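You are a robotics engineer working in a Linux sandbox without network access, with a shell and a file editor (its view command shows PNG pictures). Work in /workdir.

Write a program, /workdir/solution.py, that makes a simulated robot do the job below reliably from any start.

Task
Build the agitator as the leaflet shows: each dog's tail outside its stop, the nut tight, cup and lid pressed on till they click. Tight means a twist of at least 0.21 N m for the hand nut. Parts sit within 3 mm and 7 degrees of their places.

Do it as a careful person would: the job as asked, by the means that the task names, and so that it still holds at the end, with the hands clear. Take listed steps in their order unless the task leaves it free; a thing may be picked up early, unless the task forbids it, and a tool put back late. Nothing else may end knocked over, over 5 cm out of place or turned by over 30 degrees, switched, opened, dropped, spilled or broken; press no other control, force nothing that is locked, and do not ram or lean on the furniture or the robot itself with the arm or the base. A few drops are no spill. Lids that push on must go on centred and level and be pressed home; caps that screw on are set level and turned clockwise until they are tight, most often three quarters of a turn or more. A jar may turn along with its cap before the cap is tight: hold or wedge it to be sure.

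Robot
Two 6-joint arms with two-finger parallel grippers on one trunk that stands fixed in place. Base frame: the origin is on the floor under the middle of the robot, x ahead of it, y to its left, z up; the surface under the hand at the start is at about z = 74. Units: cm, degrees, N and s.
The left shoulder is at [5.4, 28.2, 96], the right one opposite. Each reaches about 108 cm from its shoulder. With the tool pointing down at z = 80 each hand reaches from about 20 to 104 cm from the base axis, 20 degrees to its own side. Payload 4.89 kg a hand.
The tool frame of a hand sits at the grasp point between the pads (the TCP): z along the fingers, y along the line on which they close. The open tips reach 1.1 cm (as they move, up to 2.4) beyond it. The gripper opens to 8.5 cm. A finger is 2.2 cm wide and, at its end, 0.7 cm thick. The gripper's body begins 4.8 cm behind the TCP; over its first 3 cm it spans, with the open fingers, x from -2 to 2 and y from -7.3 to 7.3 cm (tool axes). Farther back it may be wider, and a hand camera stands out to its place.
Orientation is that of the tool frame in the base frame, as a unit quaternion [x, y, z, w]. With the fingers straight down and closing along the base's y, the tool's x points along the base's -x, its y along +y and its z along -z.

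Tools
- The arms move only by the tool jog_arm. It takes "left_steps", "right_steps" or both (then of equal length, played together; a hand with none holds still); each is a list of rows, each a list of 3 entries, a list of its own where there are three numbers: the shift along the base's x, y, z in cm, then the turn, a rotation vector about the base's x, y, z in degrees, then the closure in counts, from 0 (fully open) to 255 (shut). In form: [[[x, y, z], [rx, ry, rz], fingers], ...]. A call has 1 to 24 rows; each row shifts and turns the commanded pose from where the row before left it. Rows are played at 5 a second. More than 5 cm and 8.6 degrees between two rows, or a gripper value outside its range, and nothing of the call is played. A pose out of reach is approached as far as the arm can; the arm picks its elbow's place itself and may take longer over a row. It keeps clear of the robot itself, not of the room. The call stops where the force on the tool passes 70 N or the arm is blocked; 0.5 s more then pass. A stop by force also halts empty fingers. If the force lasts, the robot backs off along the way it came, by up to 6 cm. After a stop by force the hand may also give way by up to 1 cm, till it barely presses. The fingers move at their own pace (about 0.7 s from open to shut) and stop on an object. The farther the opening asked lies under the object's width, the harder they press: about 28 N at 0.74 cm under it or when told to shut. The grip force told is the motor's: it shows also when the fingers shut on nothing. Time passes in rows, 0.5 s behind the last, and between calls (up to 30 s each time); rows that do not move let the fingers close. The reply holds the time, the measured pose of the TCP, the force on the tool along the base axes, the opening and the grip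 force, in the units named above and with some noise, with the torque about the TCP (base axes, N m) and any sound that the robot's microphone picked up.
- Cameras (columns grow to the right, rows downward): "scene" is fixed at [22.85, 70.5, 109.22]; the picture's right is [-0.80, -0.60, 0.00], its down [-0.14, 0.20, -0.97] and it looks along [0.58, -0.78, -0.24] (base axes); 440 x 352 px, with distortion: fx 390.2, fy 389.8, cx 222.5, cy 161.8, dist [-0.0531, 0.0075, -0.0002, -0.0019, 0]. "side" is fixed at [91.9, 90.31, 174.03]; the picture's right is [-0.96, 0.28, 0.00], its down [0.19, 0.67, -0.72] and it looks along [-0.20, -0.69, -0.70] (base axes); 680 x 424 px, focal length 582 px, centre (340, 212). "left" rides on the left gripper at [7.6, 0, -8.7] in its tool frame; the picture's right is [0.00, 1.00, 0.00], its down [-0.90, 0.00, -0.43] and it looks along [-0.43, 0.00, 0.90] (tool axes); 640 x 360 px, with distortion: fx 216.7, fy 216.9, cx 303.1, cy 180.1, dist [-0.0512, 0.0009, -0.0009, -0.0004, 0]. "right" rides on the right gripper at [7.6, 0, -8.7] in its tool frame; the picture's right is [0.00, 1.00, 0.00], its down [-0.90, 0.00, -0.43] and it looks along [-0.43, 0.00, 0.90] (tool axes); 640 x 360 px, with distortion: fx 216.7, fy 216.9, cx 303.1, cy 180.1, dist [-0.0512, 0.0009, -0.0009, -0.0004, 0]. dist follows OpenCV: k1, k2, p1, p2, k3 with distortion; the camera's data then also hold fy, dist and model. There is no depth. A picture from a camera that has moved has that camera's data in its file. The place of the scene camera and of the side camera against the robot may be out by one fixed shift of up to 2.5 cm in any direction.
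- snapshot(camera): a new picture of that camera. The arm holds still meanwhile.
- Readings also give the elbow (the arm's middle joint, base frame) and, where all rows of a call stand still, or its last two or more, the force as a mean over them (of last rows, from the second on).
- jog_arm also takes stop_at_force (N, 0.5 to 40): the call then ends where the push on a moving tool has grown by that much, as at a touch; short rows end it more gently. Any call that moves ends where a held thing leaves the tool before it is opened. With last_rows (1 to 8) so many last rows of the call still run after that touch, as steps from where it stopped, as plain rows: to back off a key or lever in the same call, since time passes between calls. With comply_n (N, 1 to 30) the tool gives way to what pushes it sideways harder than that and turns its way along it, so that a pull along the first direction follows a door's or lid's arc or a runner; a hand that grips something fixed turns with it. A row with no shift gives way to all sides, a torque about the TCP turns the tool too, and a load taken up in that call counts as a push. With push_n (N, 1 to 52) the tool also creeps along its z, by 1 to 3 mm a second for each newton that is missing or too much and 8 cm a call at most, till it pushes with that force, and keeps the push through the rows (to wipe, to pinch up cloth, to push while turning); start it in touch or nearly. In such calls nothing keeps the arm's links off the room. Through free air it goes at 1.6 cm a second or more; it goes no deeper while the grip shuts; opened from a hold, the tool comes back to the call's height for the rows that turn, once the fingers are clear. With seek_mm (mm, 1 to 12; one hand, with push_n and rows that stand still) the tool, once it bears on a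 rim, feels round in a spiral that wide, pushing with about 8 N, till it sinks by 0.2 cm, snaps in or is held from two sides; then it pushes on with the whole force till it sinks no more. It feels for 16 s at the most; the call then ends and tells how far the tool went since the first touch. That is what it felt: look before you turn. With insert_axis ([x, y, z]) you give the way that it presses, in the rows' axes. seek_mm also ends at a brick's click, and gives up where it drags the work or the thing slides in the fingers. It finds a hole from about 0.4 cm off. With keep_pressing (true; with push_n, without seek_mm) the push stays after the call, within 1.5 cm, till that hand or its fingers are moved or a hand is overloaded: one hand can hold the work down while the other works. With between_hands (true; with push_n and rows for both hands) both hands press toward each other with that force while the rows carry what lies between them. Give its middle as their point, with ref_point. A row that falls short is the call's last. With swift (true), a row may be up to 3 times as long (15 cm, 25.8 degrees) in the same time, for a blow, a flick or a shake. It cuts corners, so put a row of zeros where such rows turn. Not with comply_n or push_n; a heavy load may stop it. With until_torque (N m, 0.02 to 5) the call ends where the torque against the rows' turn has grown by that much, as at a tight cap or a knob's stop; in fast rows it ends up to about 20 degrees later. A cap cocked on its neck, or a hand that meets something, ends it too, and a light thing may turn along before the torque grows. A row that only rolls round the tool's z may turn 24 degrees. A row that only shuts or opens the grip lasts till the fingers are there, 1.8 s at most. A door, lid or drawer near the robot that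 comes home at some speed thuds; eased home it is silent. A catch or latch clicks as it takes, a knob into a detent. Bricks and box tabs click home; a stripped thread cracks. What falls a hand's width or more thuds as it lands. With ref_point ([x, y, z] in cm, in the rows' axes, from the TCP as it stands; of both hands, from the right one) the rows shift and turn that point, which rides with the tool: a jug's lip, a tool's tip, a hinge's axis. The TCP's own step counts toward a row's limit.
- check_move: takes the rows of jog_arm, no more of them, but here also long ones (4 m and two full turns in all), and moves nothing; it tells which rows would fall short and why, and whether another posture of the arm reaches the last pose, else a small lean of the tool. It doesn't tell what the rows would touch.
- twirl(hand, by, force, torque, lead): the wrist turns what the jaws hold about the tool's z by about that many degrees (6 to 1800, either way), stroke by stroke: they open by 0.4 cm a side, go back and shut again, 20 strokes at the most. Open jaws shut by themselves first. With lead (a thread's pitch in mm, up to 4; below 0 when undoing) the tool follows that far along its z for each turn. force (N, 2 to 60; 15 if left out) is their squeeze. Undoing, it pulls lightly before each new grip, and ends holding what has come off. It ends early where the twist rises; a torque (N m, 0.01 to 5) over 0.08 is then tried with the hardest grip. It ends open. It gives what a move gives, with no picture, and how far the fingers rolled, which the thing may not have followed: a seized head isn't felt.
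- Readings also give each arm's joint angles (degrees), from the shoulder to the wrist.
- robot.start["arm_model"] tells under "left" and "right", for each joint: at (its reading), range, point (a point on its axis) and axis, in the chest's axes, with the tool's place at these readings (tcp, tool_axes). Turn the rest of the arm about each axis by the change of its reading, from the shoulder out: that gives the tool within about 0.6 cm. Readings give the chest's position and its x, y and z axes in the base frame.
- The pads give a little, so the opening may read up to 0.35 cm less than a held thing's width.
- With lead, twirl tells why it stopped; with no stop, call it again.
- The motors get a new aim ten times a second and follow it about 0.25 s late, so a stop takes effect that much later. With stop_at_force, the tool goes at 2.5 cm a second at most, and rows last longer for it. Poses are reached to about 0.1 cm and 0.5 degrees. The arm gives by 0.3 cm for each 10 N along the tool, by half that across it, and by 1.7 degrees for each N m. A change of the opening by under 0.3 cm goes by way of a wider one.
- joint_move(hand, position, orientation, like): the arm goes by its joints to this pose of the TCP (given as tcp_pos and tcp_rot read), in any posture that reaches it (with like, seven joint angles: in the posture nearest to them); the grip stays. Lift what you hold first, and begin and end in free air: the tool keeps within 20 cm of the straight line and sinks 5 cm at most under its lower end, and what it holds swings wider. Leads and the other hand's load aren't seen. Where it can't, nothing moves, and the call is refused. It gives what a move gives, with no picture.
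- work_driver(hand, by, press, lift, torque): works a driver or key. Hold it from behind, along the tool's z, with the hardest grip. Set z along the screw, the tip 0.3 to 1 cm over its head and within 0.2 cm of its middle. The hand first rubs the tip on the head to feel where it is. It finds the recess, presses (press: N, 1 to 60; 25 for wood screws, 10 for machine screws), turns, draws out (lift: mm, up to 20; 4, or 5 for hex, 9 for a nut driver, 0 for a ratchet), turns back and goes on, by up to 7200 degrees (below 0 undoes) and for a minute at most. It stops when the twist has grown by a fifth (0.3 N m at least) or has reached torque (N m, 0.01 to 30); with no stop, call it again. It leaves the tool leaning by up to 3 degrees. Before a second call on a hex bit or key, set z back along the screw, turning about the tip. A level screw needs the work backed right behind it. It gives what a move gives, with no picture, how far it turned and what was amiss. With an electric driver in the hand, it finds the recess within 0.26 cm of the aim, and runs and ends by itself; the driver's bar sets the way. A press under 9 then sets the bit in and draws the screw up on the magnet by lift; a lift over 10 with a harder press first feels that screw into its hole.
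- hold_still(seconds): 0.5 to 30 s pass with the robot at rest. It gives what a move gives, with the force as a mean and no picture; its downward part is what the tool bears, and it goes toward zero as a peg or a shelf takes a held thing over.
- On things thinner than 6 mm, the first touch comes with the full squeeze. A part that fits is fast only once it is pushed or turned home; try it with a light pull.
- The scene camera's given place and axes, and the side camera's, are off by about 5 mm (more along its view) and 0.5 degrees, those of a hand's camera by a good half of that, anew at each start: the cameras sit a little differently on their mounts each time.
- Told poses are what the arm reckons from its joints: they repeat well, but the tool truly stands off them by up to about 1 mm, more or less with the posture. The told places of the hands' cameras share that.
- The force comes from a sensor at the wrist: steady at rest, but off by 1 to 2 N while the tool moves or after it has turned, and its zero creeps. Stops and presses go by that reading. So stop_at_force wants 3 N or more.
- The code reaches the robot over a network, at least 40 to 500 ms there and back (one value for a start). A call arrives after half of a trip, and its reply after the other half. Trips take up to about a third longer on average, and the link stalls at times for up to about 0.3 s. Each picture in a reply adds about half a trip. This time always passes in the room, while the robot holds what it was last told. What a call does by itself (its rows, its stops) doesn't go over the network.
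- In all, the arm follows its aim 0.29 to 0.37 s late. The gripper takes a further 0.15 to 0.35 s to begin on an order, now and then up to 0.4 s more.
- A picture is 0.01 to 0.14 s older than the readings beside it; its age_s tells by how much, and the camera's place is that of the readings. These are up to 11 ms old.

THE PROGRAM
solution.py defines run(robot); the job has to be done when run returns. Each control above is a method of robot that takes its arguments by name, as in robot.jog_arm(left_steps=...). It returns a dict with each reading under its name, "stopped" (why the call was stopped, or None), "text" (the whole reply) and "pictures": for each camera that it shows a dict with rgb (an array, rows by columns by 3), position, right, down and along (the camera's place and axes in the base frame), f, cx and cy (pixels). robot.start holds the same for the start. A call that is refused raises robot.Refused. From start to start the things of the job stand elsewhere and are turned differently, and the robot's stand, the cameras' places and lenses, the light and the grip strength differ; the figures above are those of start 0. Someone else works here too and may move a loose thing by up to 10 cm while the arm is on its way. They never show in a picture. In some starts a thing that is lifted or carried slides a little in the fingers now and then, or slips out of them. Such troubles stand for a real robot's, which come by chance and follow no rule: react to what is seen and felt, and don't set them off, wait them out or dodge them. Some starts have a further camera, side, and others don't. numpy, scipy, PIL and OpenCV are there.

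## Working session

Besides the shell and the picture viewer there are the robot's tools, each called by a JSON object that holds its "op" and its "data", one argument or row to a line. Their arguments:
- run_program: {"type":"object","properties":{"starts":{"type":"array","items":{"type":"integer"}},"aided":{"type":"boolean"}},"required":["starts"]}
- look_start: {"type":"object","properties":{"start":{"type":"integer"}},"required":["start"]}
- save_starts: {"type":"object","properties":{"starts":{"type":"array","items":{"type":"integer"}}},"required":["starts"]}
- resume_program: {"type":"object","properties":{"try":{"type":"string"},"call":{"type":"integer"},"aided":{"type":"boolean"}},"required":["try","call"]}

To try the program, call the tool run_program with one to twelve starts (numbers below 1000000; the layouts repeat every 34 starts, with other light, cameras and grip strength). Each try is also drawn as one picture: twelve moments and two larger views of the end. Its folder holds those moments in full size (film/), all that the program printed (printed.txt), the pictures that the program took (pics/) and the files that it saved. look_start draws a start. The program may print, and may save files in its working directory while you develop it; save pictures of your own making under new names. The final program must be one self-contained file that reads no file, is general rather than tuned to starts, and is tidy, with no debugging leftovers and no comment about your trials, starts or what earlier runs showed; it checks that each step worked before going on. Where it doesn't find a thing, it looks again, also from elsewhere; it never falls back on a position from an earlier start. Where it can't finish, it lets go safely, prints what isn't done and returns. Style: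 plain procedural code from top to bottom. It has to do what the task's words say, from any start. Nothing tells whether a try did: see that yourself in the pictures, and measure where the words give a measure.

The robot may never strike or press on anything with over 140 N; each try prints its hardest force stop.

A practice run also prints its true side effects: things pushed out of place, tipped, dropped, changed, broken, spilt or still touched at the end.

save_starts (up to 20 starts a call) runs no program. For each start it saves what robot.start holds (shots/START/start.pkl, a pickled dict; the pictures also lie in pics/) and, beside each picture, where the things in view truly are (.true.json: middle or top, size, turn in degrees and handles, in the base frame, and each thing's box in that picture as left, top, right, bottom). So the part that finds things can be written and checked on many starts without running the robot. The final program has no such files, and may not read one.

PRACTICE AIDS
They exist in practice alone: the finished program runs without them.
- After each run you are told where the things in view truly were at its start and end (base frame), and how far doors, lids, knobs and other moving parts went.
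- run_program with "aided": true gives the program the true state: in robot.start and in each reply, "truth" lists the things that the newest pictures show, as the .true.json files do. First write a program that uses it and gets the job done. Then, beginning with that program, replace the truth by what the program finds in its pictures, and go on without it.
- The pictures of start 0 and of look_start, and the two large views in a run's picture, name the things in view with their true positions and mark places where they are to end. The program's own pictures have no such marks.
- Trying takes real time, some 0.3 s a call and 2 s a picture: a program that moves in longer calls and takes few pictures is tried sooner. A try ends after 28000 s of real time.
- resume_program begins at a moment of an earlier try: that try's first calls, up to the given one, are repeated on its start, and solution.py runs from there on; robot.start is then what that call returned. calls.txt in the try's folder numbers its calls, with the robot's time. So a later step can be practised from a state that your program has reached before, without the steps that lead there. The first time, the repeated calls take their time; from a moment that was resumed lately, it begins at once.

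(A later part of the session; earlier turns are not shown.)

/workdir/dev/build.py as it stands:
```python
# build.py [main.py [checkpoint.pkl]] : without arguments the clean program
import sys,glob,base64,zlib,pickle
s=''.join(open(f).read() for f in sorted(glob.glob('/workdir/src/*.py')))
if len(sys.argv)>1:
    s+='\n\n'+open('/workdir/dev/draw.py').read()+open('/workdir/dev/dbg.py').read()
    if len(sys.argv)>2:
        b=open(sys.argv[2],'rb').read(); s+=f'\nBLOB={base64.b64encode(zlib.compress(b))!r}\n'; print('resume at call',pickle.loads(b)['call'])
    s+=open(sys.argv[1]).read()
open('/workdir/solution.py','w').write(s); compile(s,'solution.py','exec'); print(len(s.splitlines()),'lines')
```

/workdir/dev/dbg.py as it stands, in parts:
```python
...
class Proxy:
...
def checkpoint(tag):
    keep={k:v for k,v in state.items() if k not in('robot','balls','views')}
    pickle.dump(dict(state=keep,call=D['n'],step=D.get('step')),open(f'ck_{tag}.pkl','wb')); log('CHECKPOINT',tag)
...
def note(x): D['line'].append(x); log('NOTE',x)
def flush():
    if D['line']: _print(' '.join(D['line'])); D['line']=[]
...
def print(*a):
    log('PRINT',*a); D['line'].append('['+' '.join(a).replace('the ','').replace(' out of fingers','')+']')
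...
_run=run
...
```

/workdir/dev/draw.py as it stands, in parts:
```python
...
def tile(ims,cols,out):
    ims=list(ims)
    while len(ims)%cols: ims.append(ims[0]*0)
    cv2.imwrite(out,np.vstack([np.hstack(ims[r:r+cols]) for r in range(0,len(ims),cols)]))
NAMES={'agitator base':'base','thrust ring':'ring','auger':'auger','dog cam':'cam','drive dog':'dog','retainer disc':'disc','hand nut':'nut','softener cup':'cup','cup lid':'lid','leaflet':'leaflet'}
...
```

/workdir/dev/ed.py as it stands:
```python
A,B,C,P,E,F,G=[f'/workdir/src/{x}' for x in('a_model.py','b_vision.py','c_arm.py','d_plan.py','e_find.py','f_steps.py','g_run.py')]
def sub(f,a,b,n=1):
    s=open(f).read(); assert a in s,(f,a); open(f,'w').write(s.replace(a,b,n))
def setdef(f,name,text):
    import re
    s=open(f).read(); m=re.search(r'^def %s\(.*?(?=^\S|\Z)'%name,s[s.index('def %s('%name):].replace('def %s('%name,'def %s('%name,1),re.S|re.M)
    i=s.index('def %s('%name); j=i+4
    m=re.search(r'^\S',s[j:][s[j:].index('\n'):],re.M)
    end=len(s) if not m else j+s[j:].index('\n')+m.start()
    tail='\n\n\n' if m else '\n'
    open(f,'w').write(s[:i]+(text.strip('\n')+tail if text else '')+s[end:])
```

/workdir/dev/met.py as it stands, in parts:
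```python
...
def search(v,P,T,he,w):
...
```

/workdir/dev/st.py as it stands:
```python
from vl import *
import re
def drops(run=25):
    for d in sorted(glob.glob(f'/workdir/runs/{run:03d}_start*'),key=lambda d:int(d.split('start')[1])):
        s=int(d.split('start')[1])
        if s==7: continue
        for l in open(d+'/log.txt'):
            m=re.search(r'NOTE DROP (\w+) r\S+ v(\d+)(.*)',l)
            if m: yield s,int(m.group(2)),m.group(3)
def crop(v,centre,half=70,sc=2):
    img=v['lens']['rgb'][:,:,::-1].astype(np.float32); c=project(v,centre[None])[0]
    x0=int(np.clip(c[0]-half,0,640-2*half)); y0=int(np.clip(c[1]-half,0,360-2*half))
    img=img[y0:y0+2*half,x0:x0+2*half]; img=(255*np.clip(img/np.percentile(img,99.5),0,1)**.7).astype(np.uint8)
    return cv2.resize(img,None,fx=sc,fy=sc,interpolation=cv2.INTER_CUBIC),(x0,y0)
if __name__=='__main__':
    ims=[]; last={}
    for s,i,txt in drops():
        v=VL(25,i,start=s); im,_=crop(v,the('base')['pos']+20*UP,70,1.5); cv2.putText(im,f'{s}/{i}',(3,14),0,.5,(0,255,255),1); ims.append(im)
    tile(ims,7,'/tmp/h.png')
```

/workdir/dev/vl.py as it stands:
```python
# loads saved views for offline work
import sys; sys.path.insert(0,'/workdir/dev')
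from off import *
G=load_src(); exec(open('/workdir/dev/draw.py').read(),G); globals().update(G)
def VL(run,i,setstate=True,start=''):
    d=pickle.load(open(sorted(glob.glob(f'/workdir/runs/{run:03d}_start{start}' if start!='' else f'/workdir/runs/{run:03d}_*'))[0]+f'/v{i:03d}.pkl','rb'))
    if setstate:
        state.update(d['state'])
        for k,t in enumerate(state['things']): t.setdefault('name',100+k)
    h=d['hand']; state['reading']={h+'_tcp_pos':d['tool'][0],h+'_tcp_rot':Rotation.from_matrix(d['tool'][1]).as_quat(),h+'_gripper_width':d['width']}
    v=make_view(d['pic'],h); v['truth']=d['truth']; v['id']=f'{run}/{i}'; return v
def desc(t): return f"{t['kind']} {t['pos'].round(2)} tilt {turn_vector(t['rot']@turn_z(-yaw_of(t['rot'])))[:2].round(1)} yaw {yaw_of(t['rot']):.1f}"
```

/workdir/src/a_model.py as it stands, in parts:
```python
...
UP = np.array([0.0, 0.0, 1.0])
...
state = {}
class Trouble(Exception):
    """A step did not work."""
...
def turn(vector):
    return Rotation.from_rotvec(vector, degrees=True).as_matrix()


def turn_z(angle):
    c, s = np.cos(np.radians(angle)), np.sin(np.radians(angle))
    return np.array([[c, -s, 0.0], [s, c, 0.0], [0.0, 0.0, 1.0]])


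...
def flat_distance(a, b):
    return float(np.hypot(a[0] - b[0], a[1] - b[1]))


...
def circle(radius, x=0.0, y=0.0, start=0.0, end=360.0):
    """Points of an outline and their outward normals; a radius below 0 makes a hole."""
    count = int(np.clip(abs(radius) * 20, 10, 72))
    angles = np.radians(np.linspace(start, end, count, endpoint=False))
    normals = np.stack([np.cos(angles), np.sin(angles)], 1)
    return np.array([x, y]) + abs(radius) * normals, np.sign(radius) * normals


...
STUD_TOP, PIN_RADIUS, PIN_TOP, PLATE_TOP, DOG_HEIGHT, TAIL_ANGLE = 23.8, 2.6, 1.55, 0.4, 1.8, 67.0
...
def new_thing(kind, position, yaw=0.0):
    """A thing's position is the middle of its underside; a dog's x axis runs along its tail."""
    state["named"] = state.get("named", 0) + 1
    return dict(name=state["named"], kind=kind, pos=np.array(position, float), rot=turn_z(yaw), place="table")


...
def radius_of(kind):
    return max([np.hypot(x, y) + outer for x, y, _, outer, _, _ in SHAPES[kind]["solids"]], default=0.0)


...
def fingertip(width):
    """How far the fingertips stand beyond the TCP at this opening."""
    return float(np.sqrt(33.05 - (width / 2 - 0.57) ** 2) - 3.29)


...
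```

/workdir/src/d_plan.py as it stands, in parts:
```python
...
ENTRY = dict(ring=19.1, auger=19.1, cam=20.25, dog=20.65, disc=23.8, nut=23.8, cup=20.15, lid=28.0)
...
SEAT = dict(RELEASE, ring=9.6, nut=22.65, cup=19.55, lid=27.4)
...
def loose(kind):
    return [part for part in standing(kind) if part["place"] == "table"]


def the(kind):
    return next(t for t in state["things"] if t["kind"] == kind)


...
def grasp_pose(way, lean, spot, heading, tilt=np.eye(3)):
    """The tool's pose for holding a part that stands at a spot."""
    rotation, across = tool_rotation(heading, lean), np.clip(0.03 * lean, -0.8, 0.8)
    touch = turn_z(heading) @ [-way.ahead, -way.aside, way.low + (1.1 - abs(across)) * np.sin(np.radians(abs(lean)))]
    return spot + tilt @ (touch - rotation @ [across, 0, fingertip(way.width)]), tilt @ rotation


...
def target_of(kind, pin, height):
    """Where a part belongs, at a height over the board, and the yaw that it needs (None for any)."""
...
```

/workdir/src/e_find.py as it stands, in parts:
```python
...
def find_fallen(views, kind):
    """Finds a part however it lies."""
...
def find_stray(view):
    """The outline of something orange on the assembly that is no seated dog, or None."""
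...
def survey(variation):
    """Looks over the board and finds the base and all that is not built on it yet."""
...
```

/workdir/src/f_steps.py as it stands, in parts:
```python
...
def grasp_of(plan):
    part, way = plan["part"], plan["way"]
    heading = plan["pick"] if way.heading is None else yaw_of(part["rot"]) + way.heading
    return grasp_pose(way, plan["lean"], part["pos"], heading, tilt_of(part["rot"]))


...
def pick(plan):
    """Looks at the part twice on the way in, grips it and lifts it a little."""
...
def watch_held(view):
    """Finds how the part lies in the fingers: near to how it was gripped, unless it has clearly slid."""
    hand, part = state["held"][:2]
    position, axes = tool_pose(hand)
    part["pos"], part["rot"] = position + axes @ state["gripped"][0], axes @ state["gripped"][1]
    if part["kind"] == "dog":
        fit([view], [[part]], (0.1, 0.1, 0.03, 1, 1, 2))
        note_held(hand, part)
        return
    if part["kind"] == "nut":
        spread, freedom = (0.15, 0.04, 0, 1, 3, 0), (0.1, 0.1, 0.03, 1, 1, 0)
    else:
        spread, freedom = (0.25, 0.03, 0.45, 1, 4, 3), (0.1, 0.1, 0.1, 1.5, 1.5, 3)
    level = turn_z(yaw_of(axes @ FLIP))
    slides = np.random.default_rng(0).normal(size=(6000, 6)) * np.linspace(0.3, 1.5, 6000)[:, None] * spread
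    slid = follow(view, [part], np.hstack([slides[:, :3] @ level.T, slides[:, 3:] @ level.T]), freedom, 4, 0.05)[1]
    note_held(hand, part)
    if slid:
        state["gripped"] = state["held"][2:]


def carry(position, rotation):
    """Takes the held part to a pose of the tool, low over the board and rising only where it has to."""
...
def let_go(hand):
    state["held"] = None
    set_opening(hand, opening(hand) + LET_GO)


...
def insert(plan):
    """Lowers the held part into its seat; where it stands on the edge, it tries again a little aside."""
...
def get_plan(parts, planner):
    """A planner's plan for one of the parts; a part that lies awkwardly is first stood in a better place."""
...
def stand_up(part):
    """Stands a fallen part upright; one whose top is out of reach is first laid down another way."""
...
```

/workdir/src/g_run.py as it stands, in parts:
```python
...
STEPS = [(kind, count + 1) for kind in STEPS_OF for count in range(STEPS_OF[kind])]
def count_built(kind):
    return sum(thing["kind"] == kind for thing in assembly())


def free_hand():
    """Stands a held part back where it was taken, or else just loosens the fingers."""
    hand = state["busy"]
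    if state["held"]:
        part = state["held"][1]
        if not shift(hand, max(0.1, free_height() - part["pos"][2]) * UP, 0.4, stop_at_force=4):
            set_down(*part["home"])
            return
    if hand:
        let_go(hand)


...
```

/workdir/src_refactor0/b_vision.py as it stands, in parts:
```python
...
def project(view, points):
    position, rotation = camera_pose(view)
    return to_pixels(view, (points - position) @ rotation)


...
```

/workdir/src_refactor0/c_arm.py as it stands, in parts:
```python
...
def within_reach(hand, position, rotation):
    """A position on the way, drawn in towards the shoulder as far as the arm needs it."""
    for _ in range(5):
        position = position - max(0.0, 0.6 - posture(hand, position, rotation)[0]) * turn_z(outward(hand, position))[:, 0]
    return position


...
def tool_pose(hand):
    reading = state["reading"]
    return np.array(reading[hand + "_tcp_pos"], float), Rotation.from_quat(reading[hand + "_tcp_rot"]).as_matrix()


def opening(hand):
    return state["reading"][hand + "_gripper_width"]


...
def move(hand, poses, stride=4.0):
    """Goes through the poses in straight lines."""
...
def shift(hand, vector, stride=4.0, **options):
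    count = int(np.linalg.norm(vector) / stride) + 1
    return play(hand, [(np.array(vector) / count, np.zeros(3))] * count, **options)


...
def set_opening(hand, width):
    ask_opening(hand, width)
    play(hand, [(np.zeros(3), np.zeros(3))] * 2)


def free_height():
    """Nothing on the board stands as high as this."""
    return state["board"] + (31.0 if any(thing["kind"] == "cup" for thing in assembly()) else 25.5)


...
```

View /tmp/h.png

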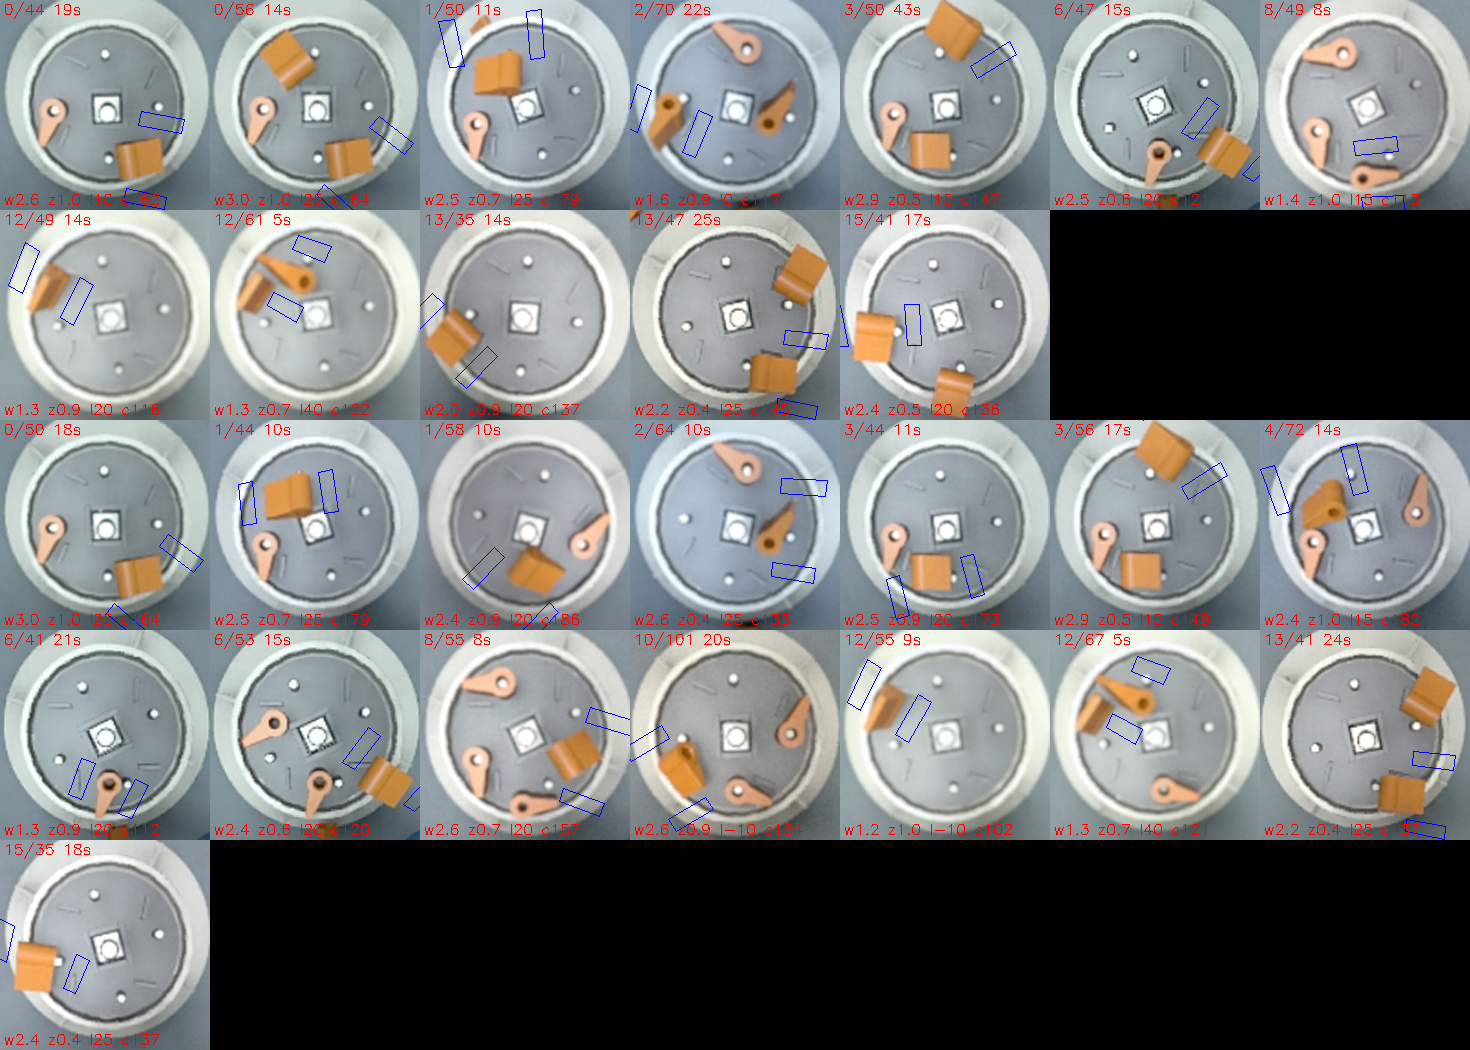

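```bash
cd /workdir/dev; cat > x5.py <<'E'
import random
exec(open('/dev/null').read())
TODO=[]
_bring=bring
def bring(plan):
    part,hand=plan['part'],plan['hand']; k=part['kind']; key=(k,count_built(k))
    if key not in TODO: return _bring(plan)
    TODO.remove(key)
    if k=='dog':
        spot=target_of(k,plan['target'],max(ENTRY[k],STUD_TOP)+1.5)[0]+random.choice([0.8,1.5,2.5])*turn_z(random.uniform(0,360))[:,0]
        carry(*grasp_pose(plan['way'],plan['lean'],spot,plan['put']))
    else:
        p,r=tool_pose(hand); up=random.uniform(5,10)
        move(hand,[(p+up*UP,r)]); a=random.choice([25,35,45])*(1 if plan['lean']>5 else -1)
        move(hand,[(p+up*UP,turn(a*r[:,1])@r)])
    let_go(hand); set_opening(hand,opening(hand)+2); shift(hand,2*UP)
    raise Trouble('FORCED')
_run2=run
def run(robot):
    random.seed(int(robot.start['left_tcp_pos'][0]*100))
    TODO.extend([('dog',random.choice([0,1,2,3])),('auger',0),('cup',0),('nut',0)])
    _run2(robot)
E
sed -i '/dev.null/d' x5.py; cd ..; python dev/build.py dev/x5.py
```

```text
2015 lines
```

{"op": "run_program", "data": {
  "starts": [0,4,13,15],
  "aided": true
}}

```text
start 0: the program ran to its end; ended at 158 s after 78 calls; force stops 0; side effects: agit auger is still touched; picture: runs/026_start0/film.png
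truly, at the start (base frame, cm): agitator base middle [82.8, -3.6, 86.8], turned -92.0 degrees; thrust ring middle [72.4, 15.2, 75.3], turned -92.0 degrees; auger middle [93.0, 27.3, 79.7], turned -91.0 degrees; dog cam middle [71.8, -27.4, 75.7], turned 166.0 degrees; drive dog middle [65.7, -33.7, 75.8], turned 94.0 degrees; drive dog middle [72.5, -41.2, 75.8], turned -54.0 degrees; drive dog middle [69.5, -34.5, 75.8], turned -10.0 degrees; drive dog middle [83.0, -47.0, 75.8], turned 165.0 degrees; retainer disc middle [71.1, 25.0, 76.0], turned 134.0 degrees; hand nut middle [72.1, 36.0, 75.7], turned 169.0 degrees; softener cup middle [86.3, -24.6, 79.1], turned 174.0 degrees; cup lid middle [84.9, -36.8, 76.1], turned 0.0 degrees
truly, at the end (base frame, cm): agitator base middle [82.8, -3.6, 86.8], turned -92.0 degrees; thrust ring middle [82.8, -3.6, 84.8], turned -106.0 degrees; auger middle [49.4, 48.5, 104.8], turned -79.0 degrees; dog cam middle [71.8, -27.4, 75.7], turned 166.0 degrees; drive dog middle [65.7, -33.7, 75.8], turned 94.0 degrees; drive dog middle [72.5, -41.2, 75.8], turned -54.0 degrees; drive dog middle [69.5, -34.5, 75.8], turned -10.0 degrees; drive dog middle [83.0, -47.0, 75.8], turned 165.0 degrees; retainer disc middle [71.1, 25.0, 76.0], turned 134.0 degrees; hand nut middle [72.1, 36.0, 75.7], turned 169.0 degrees; softener cup middle [86.3, -24.6, 79.1], turned 174.0 degrees; cup lid middle [84.9, -36.8, 76.1], turned 0.0 degrees
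| 0:ring S0@4 t-0.09 r40/24 x1 -0.47 m0.47 | 55:auger l25/8 [auger: arm fell short] [auger: arm fell short] [auger: arm fell short] [auger: arm fell short] [auger: arm fell short] [auger: arm fell short] [auger: arm fell short] [auger: arm fell short] [auger: arm fell short] [auger: arm fell short] [auger: arm fell short] [auger: arm fell short] [clearing hands: arm fell short] [Not done: auger, cam, dog, dog, dog, dog, disc, nut, cup, lid] | end 78 158s []

start 4: the program ran to its end; ended at 1519 s after 644 calls; force stops 0; side effects: none; picture: runs/026_start4/film.png
truly, at the start (base frame, cm): agitator base middle [80.8, 0.5, 86.8], turned -90.0 degrees; thrust ring middle [69.8, 19.1, 75.3], turned -90.0 degrees; auger middle [86.9, 20.8, 79.7], turned 26.0 degrees; dog cam middle [74.6, -23.0, 75.7], turned 34.0 degrees; drive dog middle [63.7, -37.9, 75.8], turned 42.0 degrees; drive dog middle [62.7, -14.9, 75.8], turned -14.0 degrees; drive dog middle [85.8, -30.0, 75.8], turned -122.0 degrees; drive dog middle [68.0, -35.6, 75.8], turned 0.0 degrees; retainer disc middle [87.0, 35.2, 76.0], turned -43.0 degrees; hand nut middle [75.1, 39.0, 75.7], turned -123.0 degrees; softener cup middle [86.7, -20.0, 79.1], turned -90.0 degrees; cup lid middle [80.3, -41.9, 76.1], turned 174.0 degrees
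truly, at the end (base frame, cm): agitator base middle [83.7, 0.0, 86.8], turned -83.0 degrees; thrust ring middle [83.7, 0.0, 84.8], turned -89.0 degrees; auger middle [83.7, -0.1, 90.1], turned 31.0 degrees; dog cam middle [83.7, 0.0, 94.7], turned 6.0 degrees; drive dog middle [82.6, -2.0, 95.0], turned -19.0 degrees; drive dog middle [86.5, 0.8, 95.2], turned 0.0 degrees; drive dog middle [81.0, -0.7, 95.2], turned 173.0 degrees; drive dog middle [82.9, 2.7, 95.2], turned 96.0 degrees; retainer disc middle [87.0, 35.2, 76.0], turned -43.0 degrees; hand nut middle [75.1, 39.0, 75.7], turned -123.0 degrees; softener cup middle [86.7, -20.0, 79.1], turned -90.0 degrees; cup lid middle [80.3, -41.9, 76.1], turned 174.0 degrees
| 0:ring S0@4 t-0.17 l40/24 x1 -0.51 m0.46 | 55:auger l20/6 [auger: FORCED] S1@68 F:auger0.74 l20/6 x1 +0.02 m0.80 | 113:cam r15/6 x1 -0.02 m0.37 | 132:dog l15p/20 x1 -0.09 m0.57 | 163:dog r10p/20 x1 -0.21 m0.55 | 184:dog r15p/22 x4 -0.13 m0.50 | 217:dog r-10p/25 [dog: FORCED] S1@231 m0.05! stray v081 1.9 [dog: fingers did not get stray dog] S2@269 m0.12! stray v095 4.6 [dog: fingers did not get stray dog] S3@307 m0.18! stray v109 4.6 [dog: fingers did not get stray dog] S4@345 m0.19! stray v123 4.7 [dog: fingers did not get stray dog] S5@382 m0.11! stray v137 4.7 [dog: fingers did not get stray dog] S6@419 m0.17! stray v151 4.6 [dog: fingers did not get stray dog] S7@456 m0.16! stray v165 4.7 [dog: fingers did not get stray dog] S8@493 m0.17! stray v179 4.7 [dog: fingers did not get stray dog] S9@530 m0.14! stray v193 4.5 [dog: fingers did not get stray dog] S10@568 m0.16! stray v207 4.5 [dog: fingers did not get stray dog] S11@606 m0.17! stray v221 4.3 [dog: fingers did not get stray dog] [Not done: dog, disc, nut, cup, lid] | end 644 1519s ['thud']

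start 13: the program ran to its end; ended at 1699 s after 707 calls; force stops 0; side effects: agit dog1 on the floor; picture: runs/026_start13/film.png
truly, at the start (base frame, cm): agitator base middle [81.4, 2.2, 86.8], turned -91.0 degrees; thrust ring middle [70.0, 35.9, 75.3], turned 134.0 degrees; auger middle [92.2, 26.1, 79.7], turned -25.0 degrees; dog cam middle [68.1, -28.9, 75.7], turned -172.0 degrees; drive dog middle [89.5, -27.8, 75.8], turned -29.0 degrees; drive dog middle [63.6, -5.9, 75.8], turned -143.0 degrees; drive dog middle [62.2, -20.1, 75.8], turned 28.0 degrees; drive dog middle [80.0, -30.7, 75.8], turned 126.0 degrees; retainer disc middle [90.1, 37.8, 76.0], turned -12.0 degrees; hand nut middle [79.0, 25.1, 75.7], turned -135.0 degrees; softener cup middle [80.0, -21.9, 79.1], turned 105.0 degrees; cup lid middle [85.9, -40.6, 76.1], turned -97.0 degrees; agitator kit board middle [89.4, 2.1, 74.9], turned -91.0 degrees
truly, at the end (base frame, cm): agitator base middle [81.4, 2.2, 86.8], turned -91.0 degrees; thrust ring middle [81.4, 2.2, 84.8], turned 152.0 degrees; auger middle [81.4, 2.2, 90.1], turned -31.0 degrees; dog cam middle [81.4, 2.2, 94.7], turned -180.0 degrees; drive dog middle [78.7, 1.6, 95.2], turned -179.0 degrees; drive dog middle [-3.0, -58.0, 0.6], turned -16.0 degrees; drive dog middle [84.1, 2.8, 95.2], turned -2.0 degrees; drive dog middle [80.8, 4.9, 95.2], turned 92.0 degrees; retainer disc middle [90.1, 37.8, 76.0], turned -12.0 degrees; hand nut middle [79.0, 25.1, 75.7], turned -135.0 degrees; softener cup middle [80.0, -21.9, 79.1], turned 105.0 degrees; cup lid middle [85.9, -40.6, 76.1], turned -97.0 degrees
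| 0:ring S0@4 t-0.07 l40/26 x1 -0.48 m0.53 | 58:auger l20/6 [auger: robot refused: row 6 steps farther than a row can; nothing moved] S1@72 F:auger0.77 l20/6 x1 +0.01 m0.77 | 118:cam r15/6 x1 +0.02 m0.39 | 137:dog l5p/18 [dog: FORCED] S1@161 ODD{('dog',(-3.0,-58.0,0.6)):90} m0.09! m0.11! m0.11! m0.15! l15p/21 x1 -0.07 m0.60 | 222:dog r20p/26 x9 -0.20 m0.53 | 273:dog r10/43R l5p/20 [dog: dog slipped] S1@297 ODD{('dog',(-3.0,-58.0,0.6)):90} m0.14! m0.10! l10p/54R l5p/20 x1 -0.06 m0.53 | 364:dog [dog: no dog is to be seen on board] S1@365 ODD{('dog',(-3.0,-58.0,0.6)):90} m0.13! [dog: no dog is to be seen on board] S2@395 ODD{('dog',(-3.0,-58.0,0.6)):90} m0.11! [dog: no dog is to be seen on board] S3@426 ODD{('dog',(-3.0,-58.0,0.6)):90} m0.09! [dog: no dog is to be seen on board] S4@457 ODD{('dog',(-3.0,-58.0,0.6)):90} m0.11! [dog: no dog is to be seen on board] S5@488 ODD{('dog',(-3.0,-58.0,0.6)):90} m0.15! [dog: no dog is to be seen on board] S6@519 ODD{('dog',(-3.0,-58.0,0.6)):90} m0.10! [dog: no dog is to be seen on board] S7@550 ODD{('dog',(-3.0,-58.0,0.6)):90} m0.09! [dog: no dog is to be seen on board] S8@581 ODD{('dog',(-3.0,-58.0,0.6)):90} m0.09! [dog: no dog is to be seen on board] S9@612 ODD{('dog',(-3.0,-58.0,0.6)):90} m0.11! [dog: no dog is to be seen on board] S10@643 ODD{('dog',(-3.0,-58.0,0.6)):90} m0.10! [dog: no dog is to be seen on board] S11@674 ODD{('dog',(-3.0,-58.0,0.6)):90} m0.08! [dog: no dog is to be seen on board] [Not done: dog, disc, nut, cup, lid] | end 706 1699s ['thud, thud', 'thud', 'thud']

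start 15: the program ran to its end; ended at 1509 s after 616 calls; force stops 0; side effects: none; picture: runs/026_start15/film.png
truly, at the start (base frame, cm): agitator base middle [85.6, -4.0, 86.8], turned -94.0 degrees; thrust ring middle [89.4, 16.8, 75.3], turned -121.0 degrees; auger middle [95.8, 28.3, 79.7], turned 43.0 degrees; dog cam middle [75.5, -23.9, 75.7], turned 162.0 degrees; drive dog middle [74.5, -42.6, 75.8], turned 167.0 degrees; drive dog middle [80.5, -43.3, 75.8], turned 170.0 degrees; drive dog middle [69.6, -42.1, 75.8], turned -165.0 degrees; drive dog middle [86.0, -45.7, 75.8], turned -176.0 degrees; retainer disc middle [74.1, 23.8, 76.0], turned 122.0 degrees; hand nut middle [80.3, 38.5, 75.7], turned -71.0 degrees; softener cup middle [90.0, -24.9, 79.1], turned -94.0 degrees; cup lid middle [88.5, -37.8, 76.1], turned -94.0 degrees
truly, at the end (base frame, cm): agitator base middle [85.3, -4.2, 86.8], turned -93.0 degrees; thrust ring middle [85.3, -4.2, 84.8], turned -148.0 degrees; auger middle [85.3, -4.2, 90.1], turned 40.0 degrees; dog cam middle [85.4, -4.2, 94.7], turned -180.0 degrees; drive dog middle [83.1, -2.6, 95.1], turned 2.0 degrees; drive dog middle [82.7, -4.9, 95.2], turned -172.0 degrees; drive dog middle [69.6, -42.1, 75.8], turned -165.0 degrees; drive dog middle [86.0, -45.7, 75.8], turned -176.0 degrees; retainer disc middle [74.1, 23.8, 76.0], turned 122.0 degrees; hand nut middle [80.3, 38.5, 75.7], turned -71.0 degrees; softener cup middle [90.0, -24.9, 79.1], turned -94.0 degrees; cup lid middle [88.5, -37.8, 76.1], turned -94.0 degrees
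| 0:ring S0@4 t-0.14 l40/24 [ring: ring is not where it was] S1@40 l40/25 x1 -0.36 m0.56 | 85:auger l30/12 [auger: FORCED] S1@98 F:auger0.75 l30/12 x1 +0.40 m0.76 | 144:cam r20/7 x1 +0.01 m0.43 | 163:dog r15p/22 x1 -0.19 m0.52 | 190:dog r-20p/27 [dog: FORCED] S1@202 m0.08! m0.22! m0.09! stray v085 4.5 [dog: fingers did not get stray dog] S2@240 m0.05! m0.20! m0.05! stray v099 4.0 [dog: fingers did not get stray dog] S3@278 m0.08! m0.20! m0.11! stray v113 4.0 [dog: fingers did not get stray dog] S4@315 m0.10! m0.18! m0.09! stray v127 3.6 [dog: fingers did not get stray dog] S5@352 m0.09! m0.22! m0.10! stray v141 3.8 [dog: fingers did not get stray dog] S6@389 m0.09! m0.31! m0.16! stray v155 3.8 [dog: fingers did not get stray dog] S7@427 m0.07! m0.29! m0.07! stray v169 3.6 [dog: fingers did not get stray dog] S8@465 m0.07! m0.21! m0.10! stray v183 3.7 [dog: fingers did not get stray dog] S9@502 m0.09! m0.20! m0.09! stray v197 3.6 [dog: fingers did not get stray dog] S10@539 m0.05! m0.25! m0.08! stray v211 3.9 [dog: fingers did not get stray dog] S11@577 m0.03! m0.18! m0.06! stray v225 3.6 [dog: fingers did not get stray dog] [Not done: dog, dog, dog, disc, nut, cup, lid] | end 616 1509s ['thud']
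```

```bash
cd /workdir; cat dev/lg.sh; dev/lg.sh 026_start0 63 70 | cut -c1-260; echo; grep -A7 "GRIP" runs/026_start4/log.txt | tail -n 36 | cut -c1-250 | grep -v "NOTE S\|^--"
```

```text
#!/bin/bash
awk -F'[][]' -v a=$2 -v b=$3 '{n=$2+0} n>=a && n<=b' /workdir/runs/$1/log.txt | grep -v "\] look \|CHECKPOINT" | sed 's/; the commanded pose is now the measured one//; s/(the readings are from after the stop)//; s/\[0.0, 0.0, 0.0\]/0/g; s/{.stop_at_force.: \([0-9]*\)}/sf\1/; s/jog_arm //; s/stopped in row/row/; s/, /,/g' | cut -c1-${4:-210}
[ 63  132.4]    l 3 [0.0,0.0,1.0] 0 255  -> [92.15,31.63,87.24] F [-0.5,-0.8,-1.3] T [0.16,-0.04,0.04] w 0.44 25.7  
[ 64  133.6]    l 2 [0.0,0.0,6.02] 0 255  -> [92.18,31.64,93.22] F [-0.7,-1.3,-0.6] T [0.21,-0.02,0.07] w 0.44 24.7  
[ 65  135.5]    l 5 [-0.03,-0.01,0.04] [-3.0,35.1,0.2] 255  -> [92.13,31.62,93.27] F [-1.2,0.9,-0.5] T [-0.09,-0.2,0.01] w 0.44 25.2  
[ 65  135.5] PRINT auger: the arm fell short
[ 66  137.1]    l 24 [0.0,0.0,9.49] 0 255 sf4 -> [91.91,31.66,94.47] F [0.4,0.0,-1.7] T [0.07,0.02,-0.02] w 0.44 24.6  
[ 66  137.1] PRINT auger: the arm fell short
[ 67  138.7]    l 24 [0.0,0.0,9.49] 0 255 sf4 -> [91.73,31.67,95.62] F [0.3,0.6,-0.8] T [-0.01,0.0,0.01] w 0.44 25.3  
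[ 67  138.7] PRINT auger: the arm fell short
[ 68  140.4]    l 24 [0.0,0.0,9.54] 0 255 sf4 -> [91.52,31.7,96.74] F [-0.2,-0.5,-2.1] T [0.13,-0.06,0.0] w 0.44 25.1  
[ 68  140.4] PRINT auger: the arm fell short
[ 69  142.0]    l 24 [0.0,0.0,9.35] 0 255 sf4 -> [91.38,31.75,97.82] F [-0.7,-0.3,-1.9] T [0.1,-0.14,-0.01] w 0.44 25.5  
[ 69  142.0] PRINT auger: the arm fell short
[ 70  143.6]    l 24 [0.0,0.0,9.43] 0 255 sf4 -> [91.13,31.75,98.9] F [0.2,1.0,-0.7] T [-0.07,-0.02,0.02] w 0.44 25.3  
[ 70  143.6] PRINT auger: the arm fell short

[524 1228.6] GRIP {'cost': np.float64(192.9220585386977), 'hand': 'left', 'way': Way(heading=np.float64(283.8776168952104), width=np.float64(2.9638285130868165), low=np.float64(1.1568861628658378), gap=0.8, ahead=np.float64(-0.26139646430593444), asi
[525 1230.5]    jog_arm l 1 [0.02, -0.08, -0.87] [0.1, -0.1, 0.3] 142  -> [82.16, -2.43, 100.3] F [0.8, -0.3, 0.2] T [0.06, 0.12, -0.02] w 3.81 0.1  
[526 1233.0]    jog_arm l 8 [0.0, 0.0, -2.18] [0.0, 0.0, 0.0] 142 {'stop_at_force': 6} -> [82.14, -2.45, 98.15] F [0.8, -1.1, 1.0] T [0.18, 0.09, 0.01] w 3.81 0.1  
[527 1234.8]    jog_arm l 2 [0.0, 0.0, 0.0] [0.0, 0.0, 0.0] 255  -> [82.14, -2.44, 98.13] F [-0.1, -0.7, 0.5] T [0.09, -0.03, 0.02] w 0.0 30.0  
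[528 1236.7]    jog_arm l 2 [0.0, 0.0, 0.0] [0.0, 0.0, 0.0] 142  -> [82.14, -2.44, 98.13] F [0.5, -0.3, -0.4] T [0.01, 0.05, -0.02] w 3.81 0.1  
[529 1238.0]    jog_arm l 2 [0.0, 0.0, 4.0] [0.0, 0.0, 0.0] 142  -> [82.15, -2.44, 102.09] F [-0.4, -0.7, -0.9] T [0.06, -0.07, 0.02] w 3.81 0.1  
[529 1238.0] PRINT dog: the fingers did not get the stray dog
[530 1239.8]    jog_arm l 2 [0.0, 0.0, 0.0] [0.0, 0.0, 0.0] 124  -> [82.14, -2.44, 102.11] F [0.1, -0.4, -0.5] T [0.01, 0.0, -0.01] w 4.4 0.0  
[561 1320.3] GRIP {'cost': np.float64(190.82216910620068), 'hand': 'left', 'way': Way(heading=np.float64(82.65347228645473), width=np.float64(2.620294182535905), low=np.float64(1.0607935487920357), gap=0.8, ahead=np.float64(0.917022897117133), aside=
[562 1321.3]    jog_arm l 1 [0.01, -0.06, -0.95] [0.0, -0.3, 0.2] 152  -> [82.27, -2.55, 100.25] F [3.0, -5.3, 5.0] T [0.85, 0.29, -0.21] w 3.41 0.1  
[563 1322.4]    jog_arm l 1 [-0.02, -0.06, 0.01] [0.2, 0.2, 0.1] 152  -> [82.26, -2.68, 100.24] F [3.2, -5.0, 5.8] T [0.87, 0.32, -0.23] w 3.41 0.1  
[564 1324.9]    jog_arm l 8 [0.0, 0.0, -2.17] [0.0, 0.0, 0.0] 152 {'stop_at_force': 6} -> [82.28, -2.66, 98.09] F [-0.2, 0.7, -0.1] T [-0.09, -0.02, 0.05] w 3.41 0.1  
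[565 1326.7]    jog_arm l 2 [0.0, 0.0, 0.0] [0.0, 0.0, 0.0] 255  -> [82.26, -2.66, 98.14] F [-1.5, -0.8, 0.6] T [-0.04, -0.06, 0.05] w 0.0 30.3  
[566 1328.4]    jog_arm l 2 [0.0, 0.0, 0.0] [0.0, 0.0, 0.0] 152  -> [82.27, -2.64, 98.09] F [-0.7, 0.5, -0.3] T [-0.08, -0.08, 0.06] w 3.48 0.0  
[567 1329.6]    jog_arm l 2 [0.0, 0.0, 4.0] [0.0, 0.0, 0.0] 152  -> [82.25, -2.6, 102.06] F [0.1, -0.3, -1.1] T [-0.04, 0.03, -0.02] w 3.48 0.1  
[567 1329.6] PRINT dog: the fingers did not get the stray dog
[599 1412.7] GRIP {'cost': np.float64(198.6205908826475), 'hand': 'left', 'way': Way(heading=np.float64(80.4800036064161), width=np.float64(2.6871650459233987), low=np.float64(1.1192122054258382), gap=0.8, ahead=np.float64(1.012981696086065), aside=n
[600 1413.8]    jog_arm l 1 [-0.07, 0.0, -0.82] [0.1, 0.1, 0.1] 150  -> [82.41, -2.62, 100.3] F [-1.0, 0.1, -0.8] T [-0.07, -0.11, 0.08] w 3.48 0.0  
[601 1414.8]    jog_arm l 1 [0.04, -0.09, 0.02] [0.1, -0.0, 0.0] 150  -> [82.48, -2.69, 100.31] F [-0.8, 0.5, -0.7] T [-0.1, -0.07, 0.06] w 3.48 0.0  
[602 1417.3]    jog_arm l 8 [0.0, 0.0, -2.18] [0.0, 0.0, 0.0] 150 {'stop_at_force': 6} -> [82.44, -2.68, 98.15] F [0.5, -0.6, 0.4] T [0.11, 0.06, -0.03] w 3.48 0.0  
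[603 1419.0]    jog_arm l 2 [0.0, 0.0, 0.0] [0.0, 0.0, 0.0] 255  -> [82.43, -2.68, 98.16] F [0.2, -0.5, 0.6] T [0.11, 0.0, -0.01] w 0.0 30.1  
[604 1420.8]    jog_arm l 2 [0.0, 0.0, 0.0] [0.0, 0.0, 0.0] 150  -> [82.43, -2.68, 98.16] F [0.4, -0.6, 0.3] T [0.09, 0.02, -0.03] w 3.48 0.0  
[605 1422.1]    jog_arm l 2 [0.0, 0.0, 4.0] [0.0, 0.0, 0.0] 150  -> [82.46, -2.69, 102.18] F [0.2, -0.5, -0.6] T [0.02, 0.03, -0.03] w 3.48 0.0  
[605 1422.1] PRINT dog: the fingers did not get the stray dog
[637 1504.4] GRIP {'cost': np.float64(193.897701381223), 'hand': 'left', 'way': Way(heading=np.float64(266.14149160621133), width=np.float64(2.6736920039070036), low=np.float64(0.870905745835683), gap=0.8, ahead=np.float64(-1.1299101709202382), aside
[638 1505.5]    jog_arm l 1 [0.09, 0.07, -0.91] [0.1, -0.1, -0.1] 151  -> [82.55, -2.76, 100.07] F [-3.0, 4.9, -5.1] T [-0.78, -0.33, 0.19] w 3.48 0.1  
[639 1507.9]    jog_arm l 8 [0.0, 0.0, -2.2] [0.0, 0.0, 0.0] 151 {'stop_at_force': 6} -> [82.53, -2.76, 97.8] F [0.0, -0.3, -0.3] T [0.02, 0.01, 0.01] w 3.48 0.1  
[640 1509.8]    jog_arm l 2 [0.0, 0.0, 0.0] [0.0, 0.0, 0.0] 255  -> [82.53, -2.76, 97.8] F [-0.6, -0.5, -0.2] T [0.04, -0.06, 0.05] w 0.0 30.0  
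[641 1511.6]    jog_arm l 2 [0.0, 0.0, 0.0] [0.0, 0.0, 0.0] 151  -> [82.53, -2.76, 97.8] F [0.3, -0.3, -0.2] T [0.02, 0.04, -0.01] w 3.48 0.2  
[642 1512.9]    jog_arm l 2 [0.0, 0.0, 4.0] [0.0, 0.0, 0.0] 151  -> [82.54, -2.74, 101.76] F [-0.6, -1.2, -1.0] T [0.07, -0.08, 0.02] w 3.48 0.1  
[642 1512.9] PRINT dog: the fingers did not get the stray dog
[643 1514.5]    jog_arm l 2 [0.0, 0.0, 0.0] [0.0, 0.0, 0.0] 134  -> [82.51, -2.75, 101.81] F [0.3, -1.2, -1.4] T [0.04, 0.02, -0.02] w 4.07 0.1  
```

```bash
cd /workdir/dev; cat > t45.py <<'E'
from st import *
ims=[]
for s in eval(sys.argv[2]):
  run=int(sys.argv[1]); L=open(f'/workdir/runs/{run:03d}_start{s}/log.txt').read().splitlines()
  for n,l in enumerate(L):
    m=re.search(r'NOTE stray v(\d+)',l)
    if not m: continue
    i=int(m.group(1)); v=VL(run,i,start=s); outline=find_stray(v)
    im,(x0,y0)=crop(v,the('base')['pos']+20*UP,70,1.5)
    g=[x for x in L[n:n+12] if '] GRIP' in x]
    t='NONE'
    if g and outline is not None:
        plan=eval(g[0].split('GRIP')[1]); middle=outline.mean(0)
        plan['part']=new_thing("stray dog", [*middle[:2], the("base")["pos"][2] + SEAT["dog"]])
        p,r=grasp_of(plan); w=plan['way']; W=w.width+w.gap
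        for sg in (1,-1):
            q=p+np.array([(x,sg*y,fingertip(W)) for x,y in ((-1.1,W/2),(1.1,W/2),(1.1,W/2+.72),(-1.1,W/2+.72))])@r.T
            cv2.polylines(im,[((project(v,q)-[x0,y0]+.5)*1.5).astype(np.int32)],True,(255,0,0),1)
            cv2.circle(im,tuple(((project(v,q[[np.argmin(q[:,2])]])[0]-[x0,y0]+.5)*1.5).astype(int)),2,(0,0,255),-1)
        ws=[re.search(r' w (\S+) (\S+)',x) for x in L[n:n+16] if ' 255 ' in x]
        t=f"w{w.width:.1f} z{w.low:.1f} l{plan['lean']} >{ws[0].group(1) if ws else ''}"
    cv2.putText(im,f'{s}/{i}',(3,14),0,.5,(0,0,255),1); cv2.putText(im,t,(3,204),0,.5,(0,0,255),1); ims.append(im)
tile(ims,7,f'/tmp/h.png')
E
python t45.py 26 4,15
```

```text
(no output)
```

View /tmp/h.png

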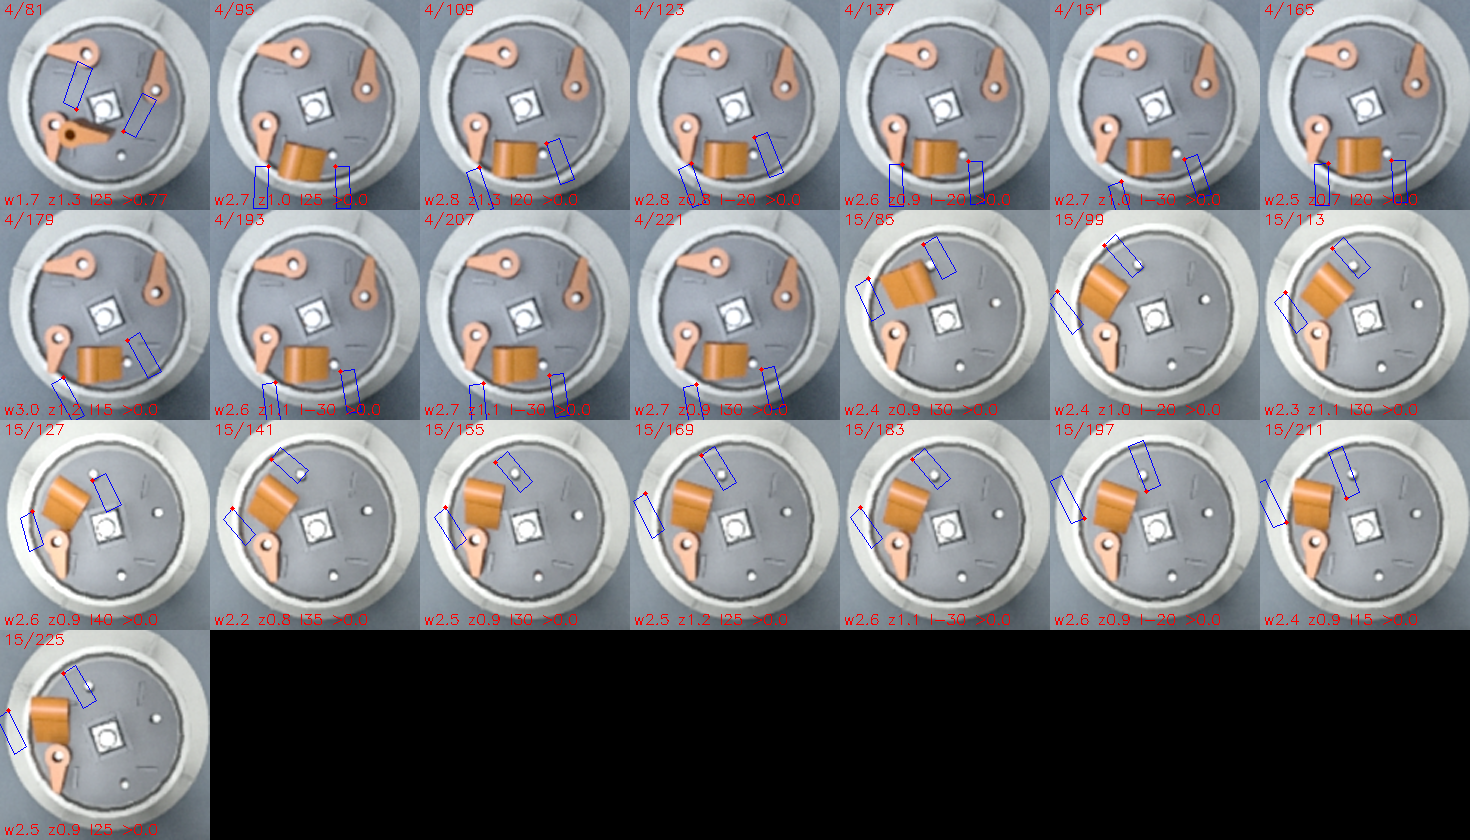

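```bash
cd /workdir/dev; cat > /tmp/e4.py <<'E'
import sys; sys.path.insert(0,'/workdir/dev')
from ed import *
sub(G,'''        if not shift(hand, max(0.1, free_height() - part["pos"][2]) * UP, 0.4, stop_at_force=4):
''','''        position, axes = tool_pose(hand)
        lifted = within_reach(hand, position + max(0.1, free_height() - part["pos"][2]) * UP, axes)
        if not shift(hand, lifted - position, 0.4, stop_at_force=4):
''')
E
python /tmp/e4.py
cat > x6.py <<'E'
import random
def tr(kind):
    return ','.join(f"r{flat_distance(t['centre'],the('base')['pos']):.0f}t{t['tilt']}" for t in D['truth'] or [] if NAMES.get(t['name'])==kind)
def drop(kind):
    plan=get_plan(loose(kind),plan_mounting); part,hand=plan['part'],plan['hand']; pick(plan)
    b=the('base')['pos']; d=(part['pos']-b)*[1,1,0]; d/=np.linalg.norm(d)
    spot=b+d*(13+radius_of(kind))+random.uniform(12,22)*UP
    try: carry(*grasp_pose(plan['way'],plan['lean'],spot,plan['pick']))
    except Trouble as t: print(str(t))
    state['held']=None; set_opening(hand,opening(hand)+(0.1 if kind=='nut' else 0.3)); set_opening(hand,opening(hand)+2)
def run(robot):
    random.seed(int(robot.start['left_tcp_pos'][0]*100))
    STEPS[:]=STEPS[:1]
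    try:
        D['truth']=robot.start.get('truth'); _run(Proxy(robot))
        for kind in ('auger','cup','nut'):
            dropped=0
            for attempt in range(1,8):
                try:
                    if dropped: 
                        free_hand(); views=survey(attempt); find_fallen(views,kind)
                        note('true '+','.join({f"r{flat_distance(t['centre'],the('base')['pos']):.0f}t{t['tilt']}" for v in views for t in v['truth'] or [] if NAMES.get(t['name'])==kind}))
                    if not loose(kind): 
                        if attempt>2: break
                        continue
                    if loose(kind)[0]['kind']==kind:
                        if dropped>=2 or D.get('stood')==kind: break
                        note(f"| {D['n']}:drop {kind}"); dropped+=1; drop(kind)
                    else:
                        checkpoint(f'{kind}{attempt}'); D['stood']=kind; stand_up(loose(kind)[0]); note('STOOD')
                except Trouble as t: print(str(t))
    finally: flush()
E
cd ..; python dev/build.py dev/x6.py
```

```text
2028 lines
```

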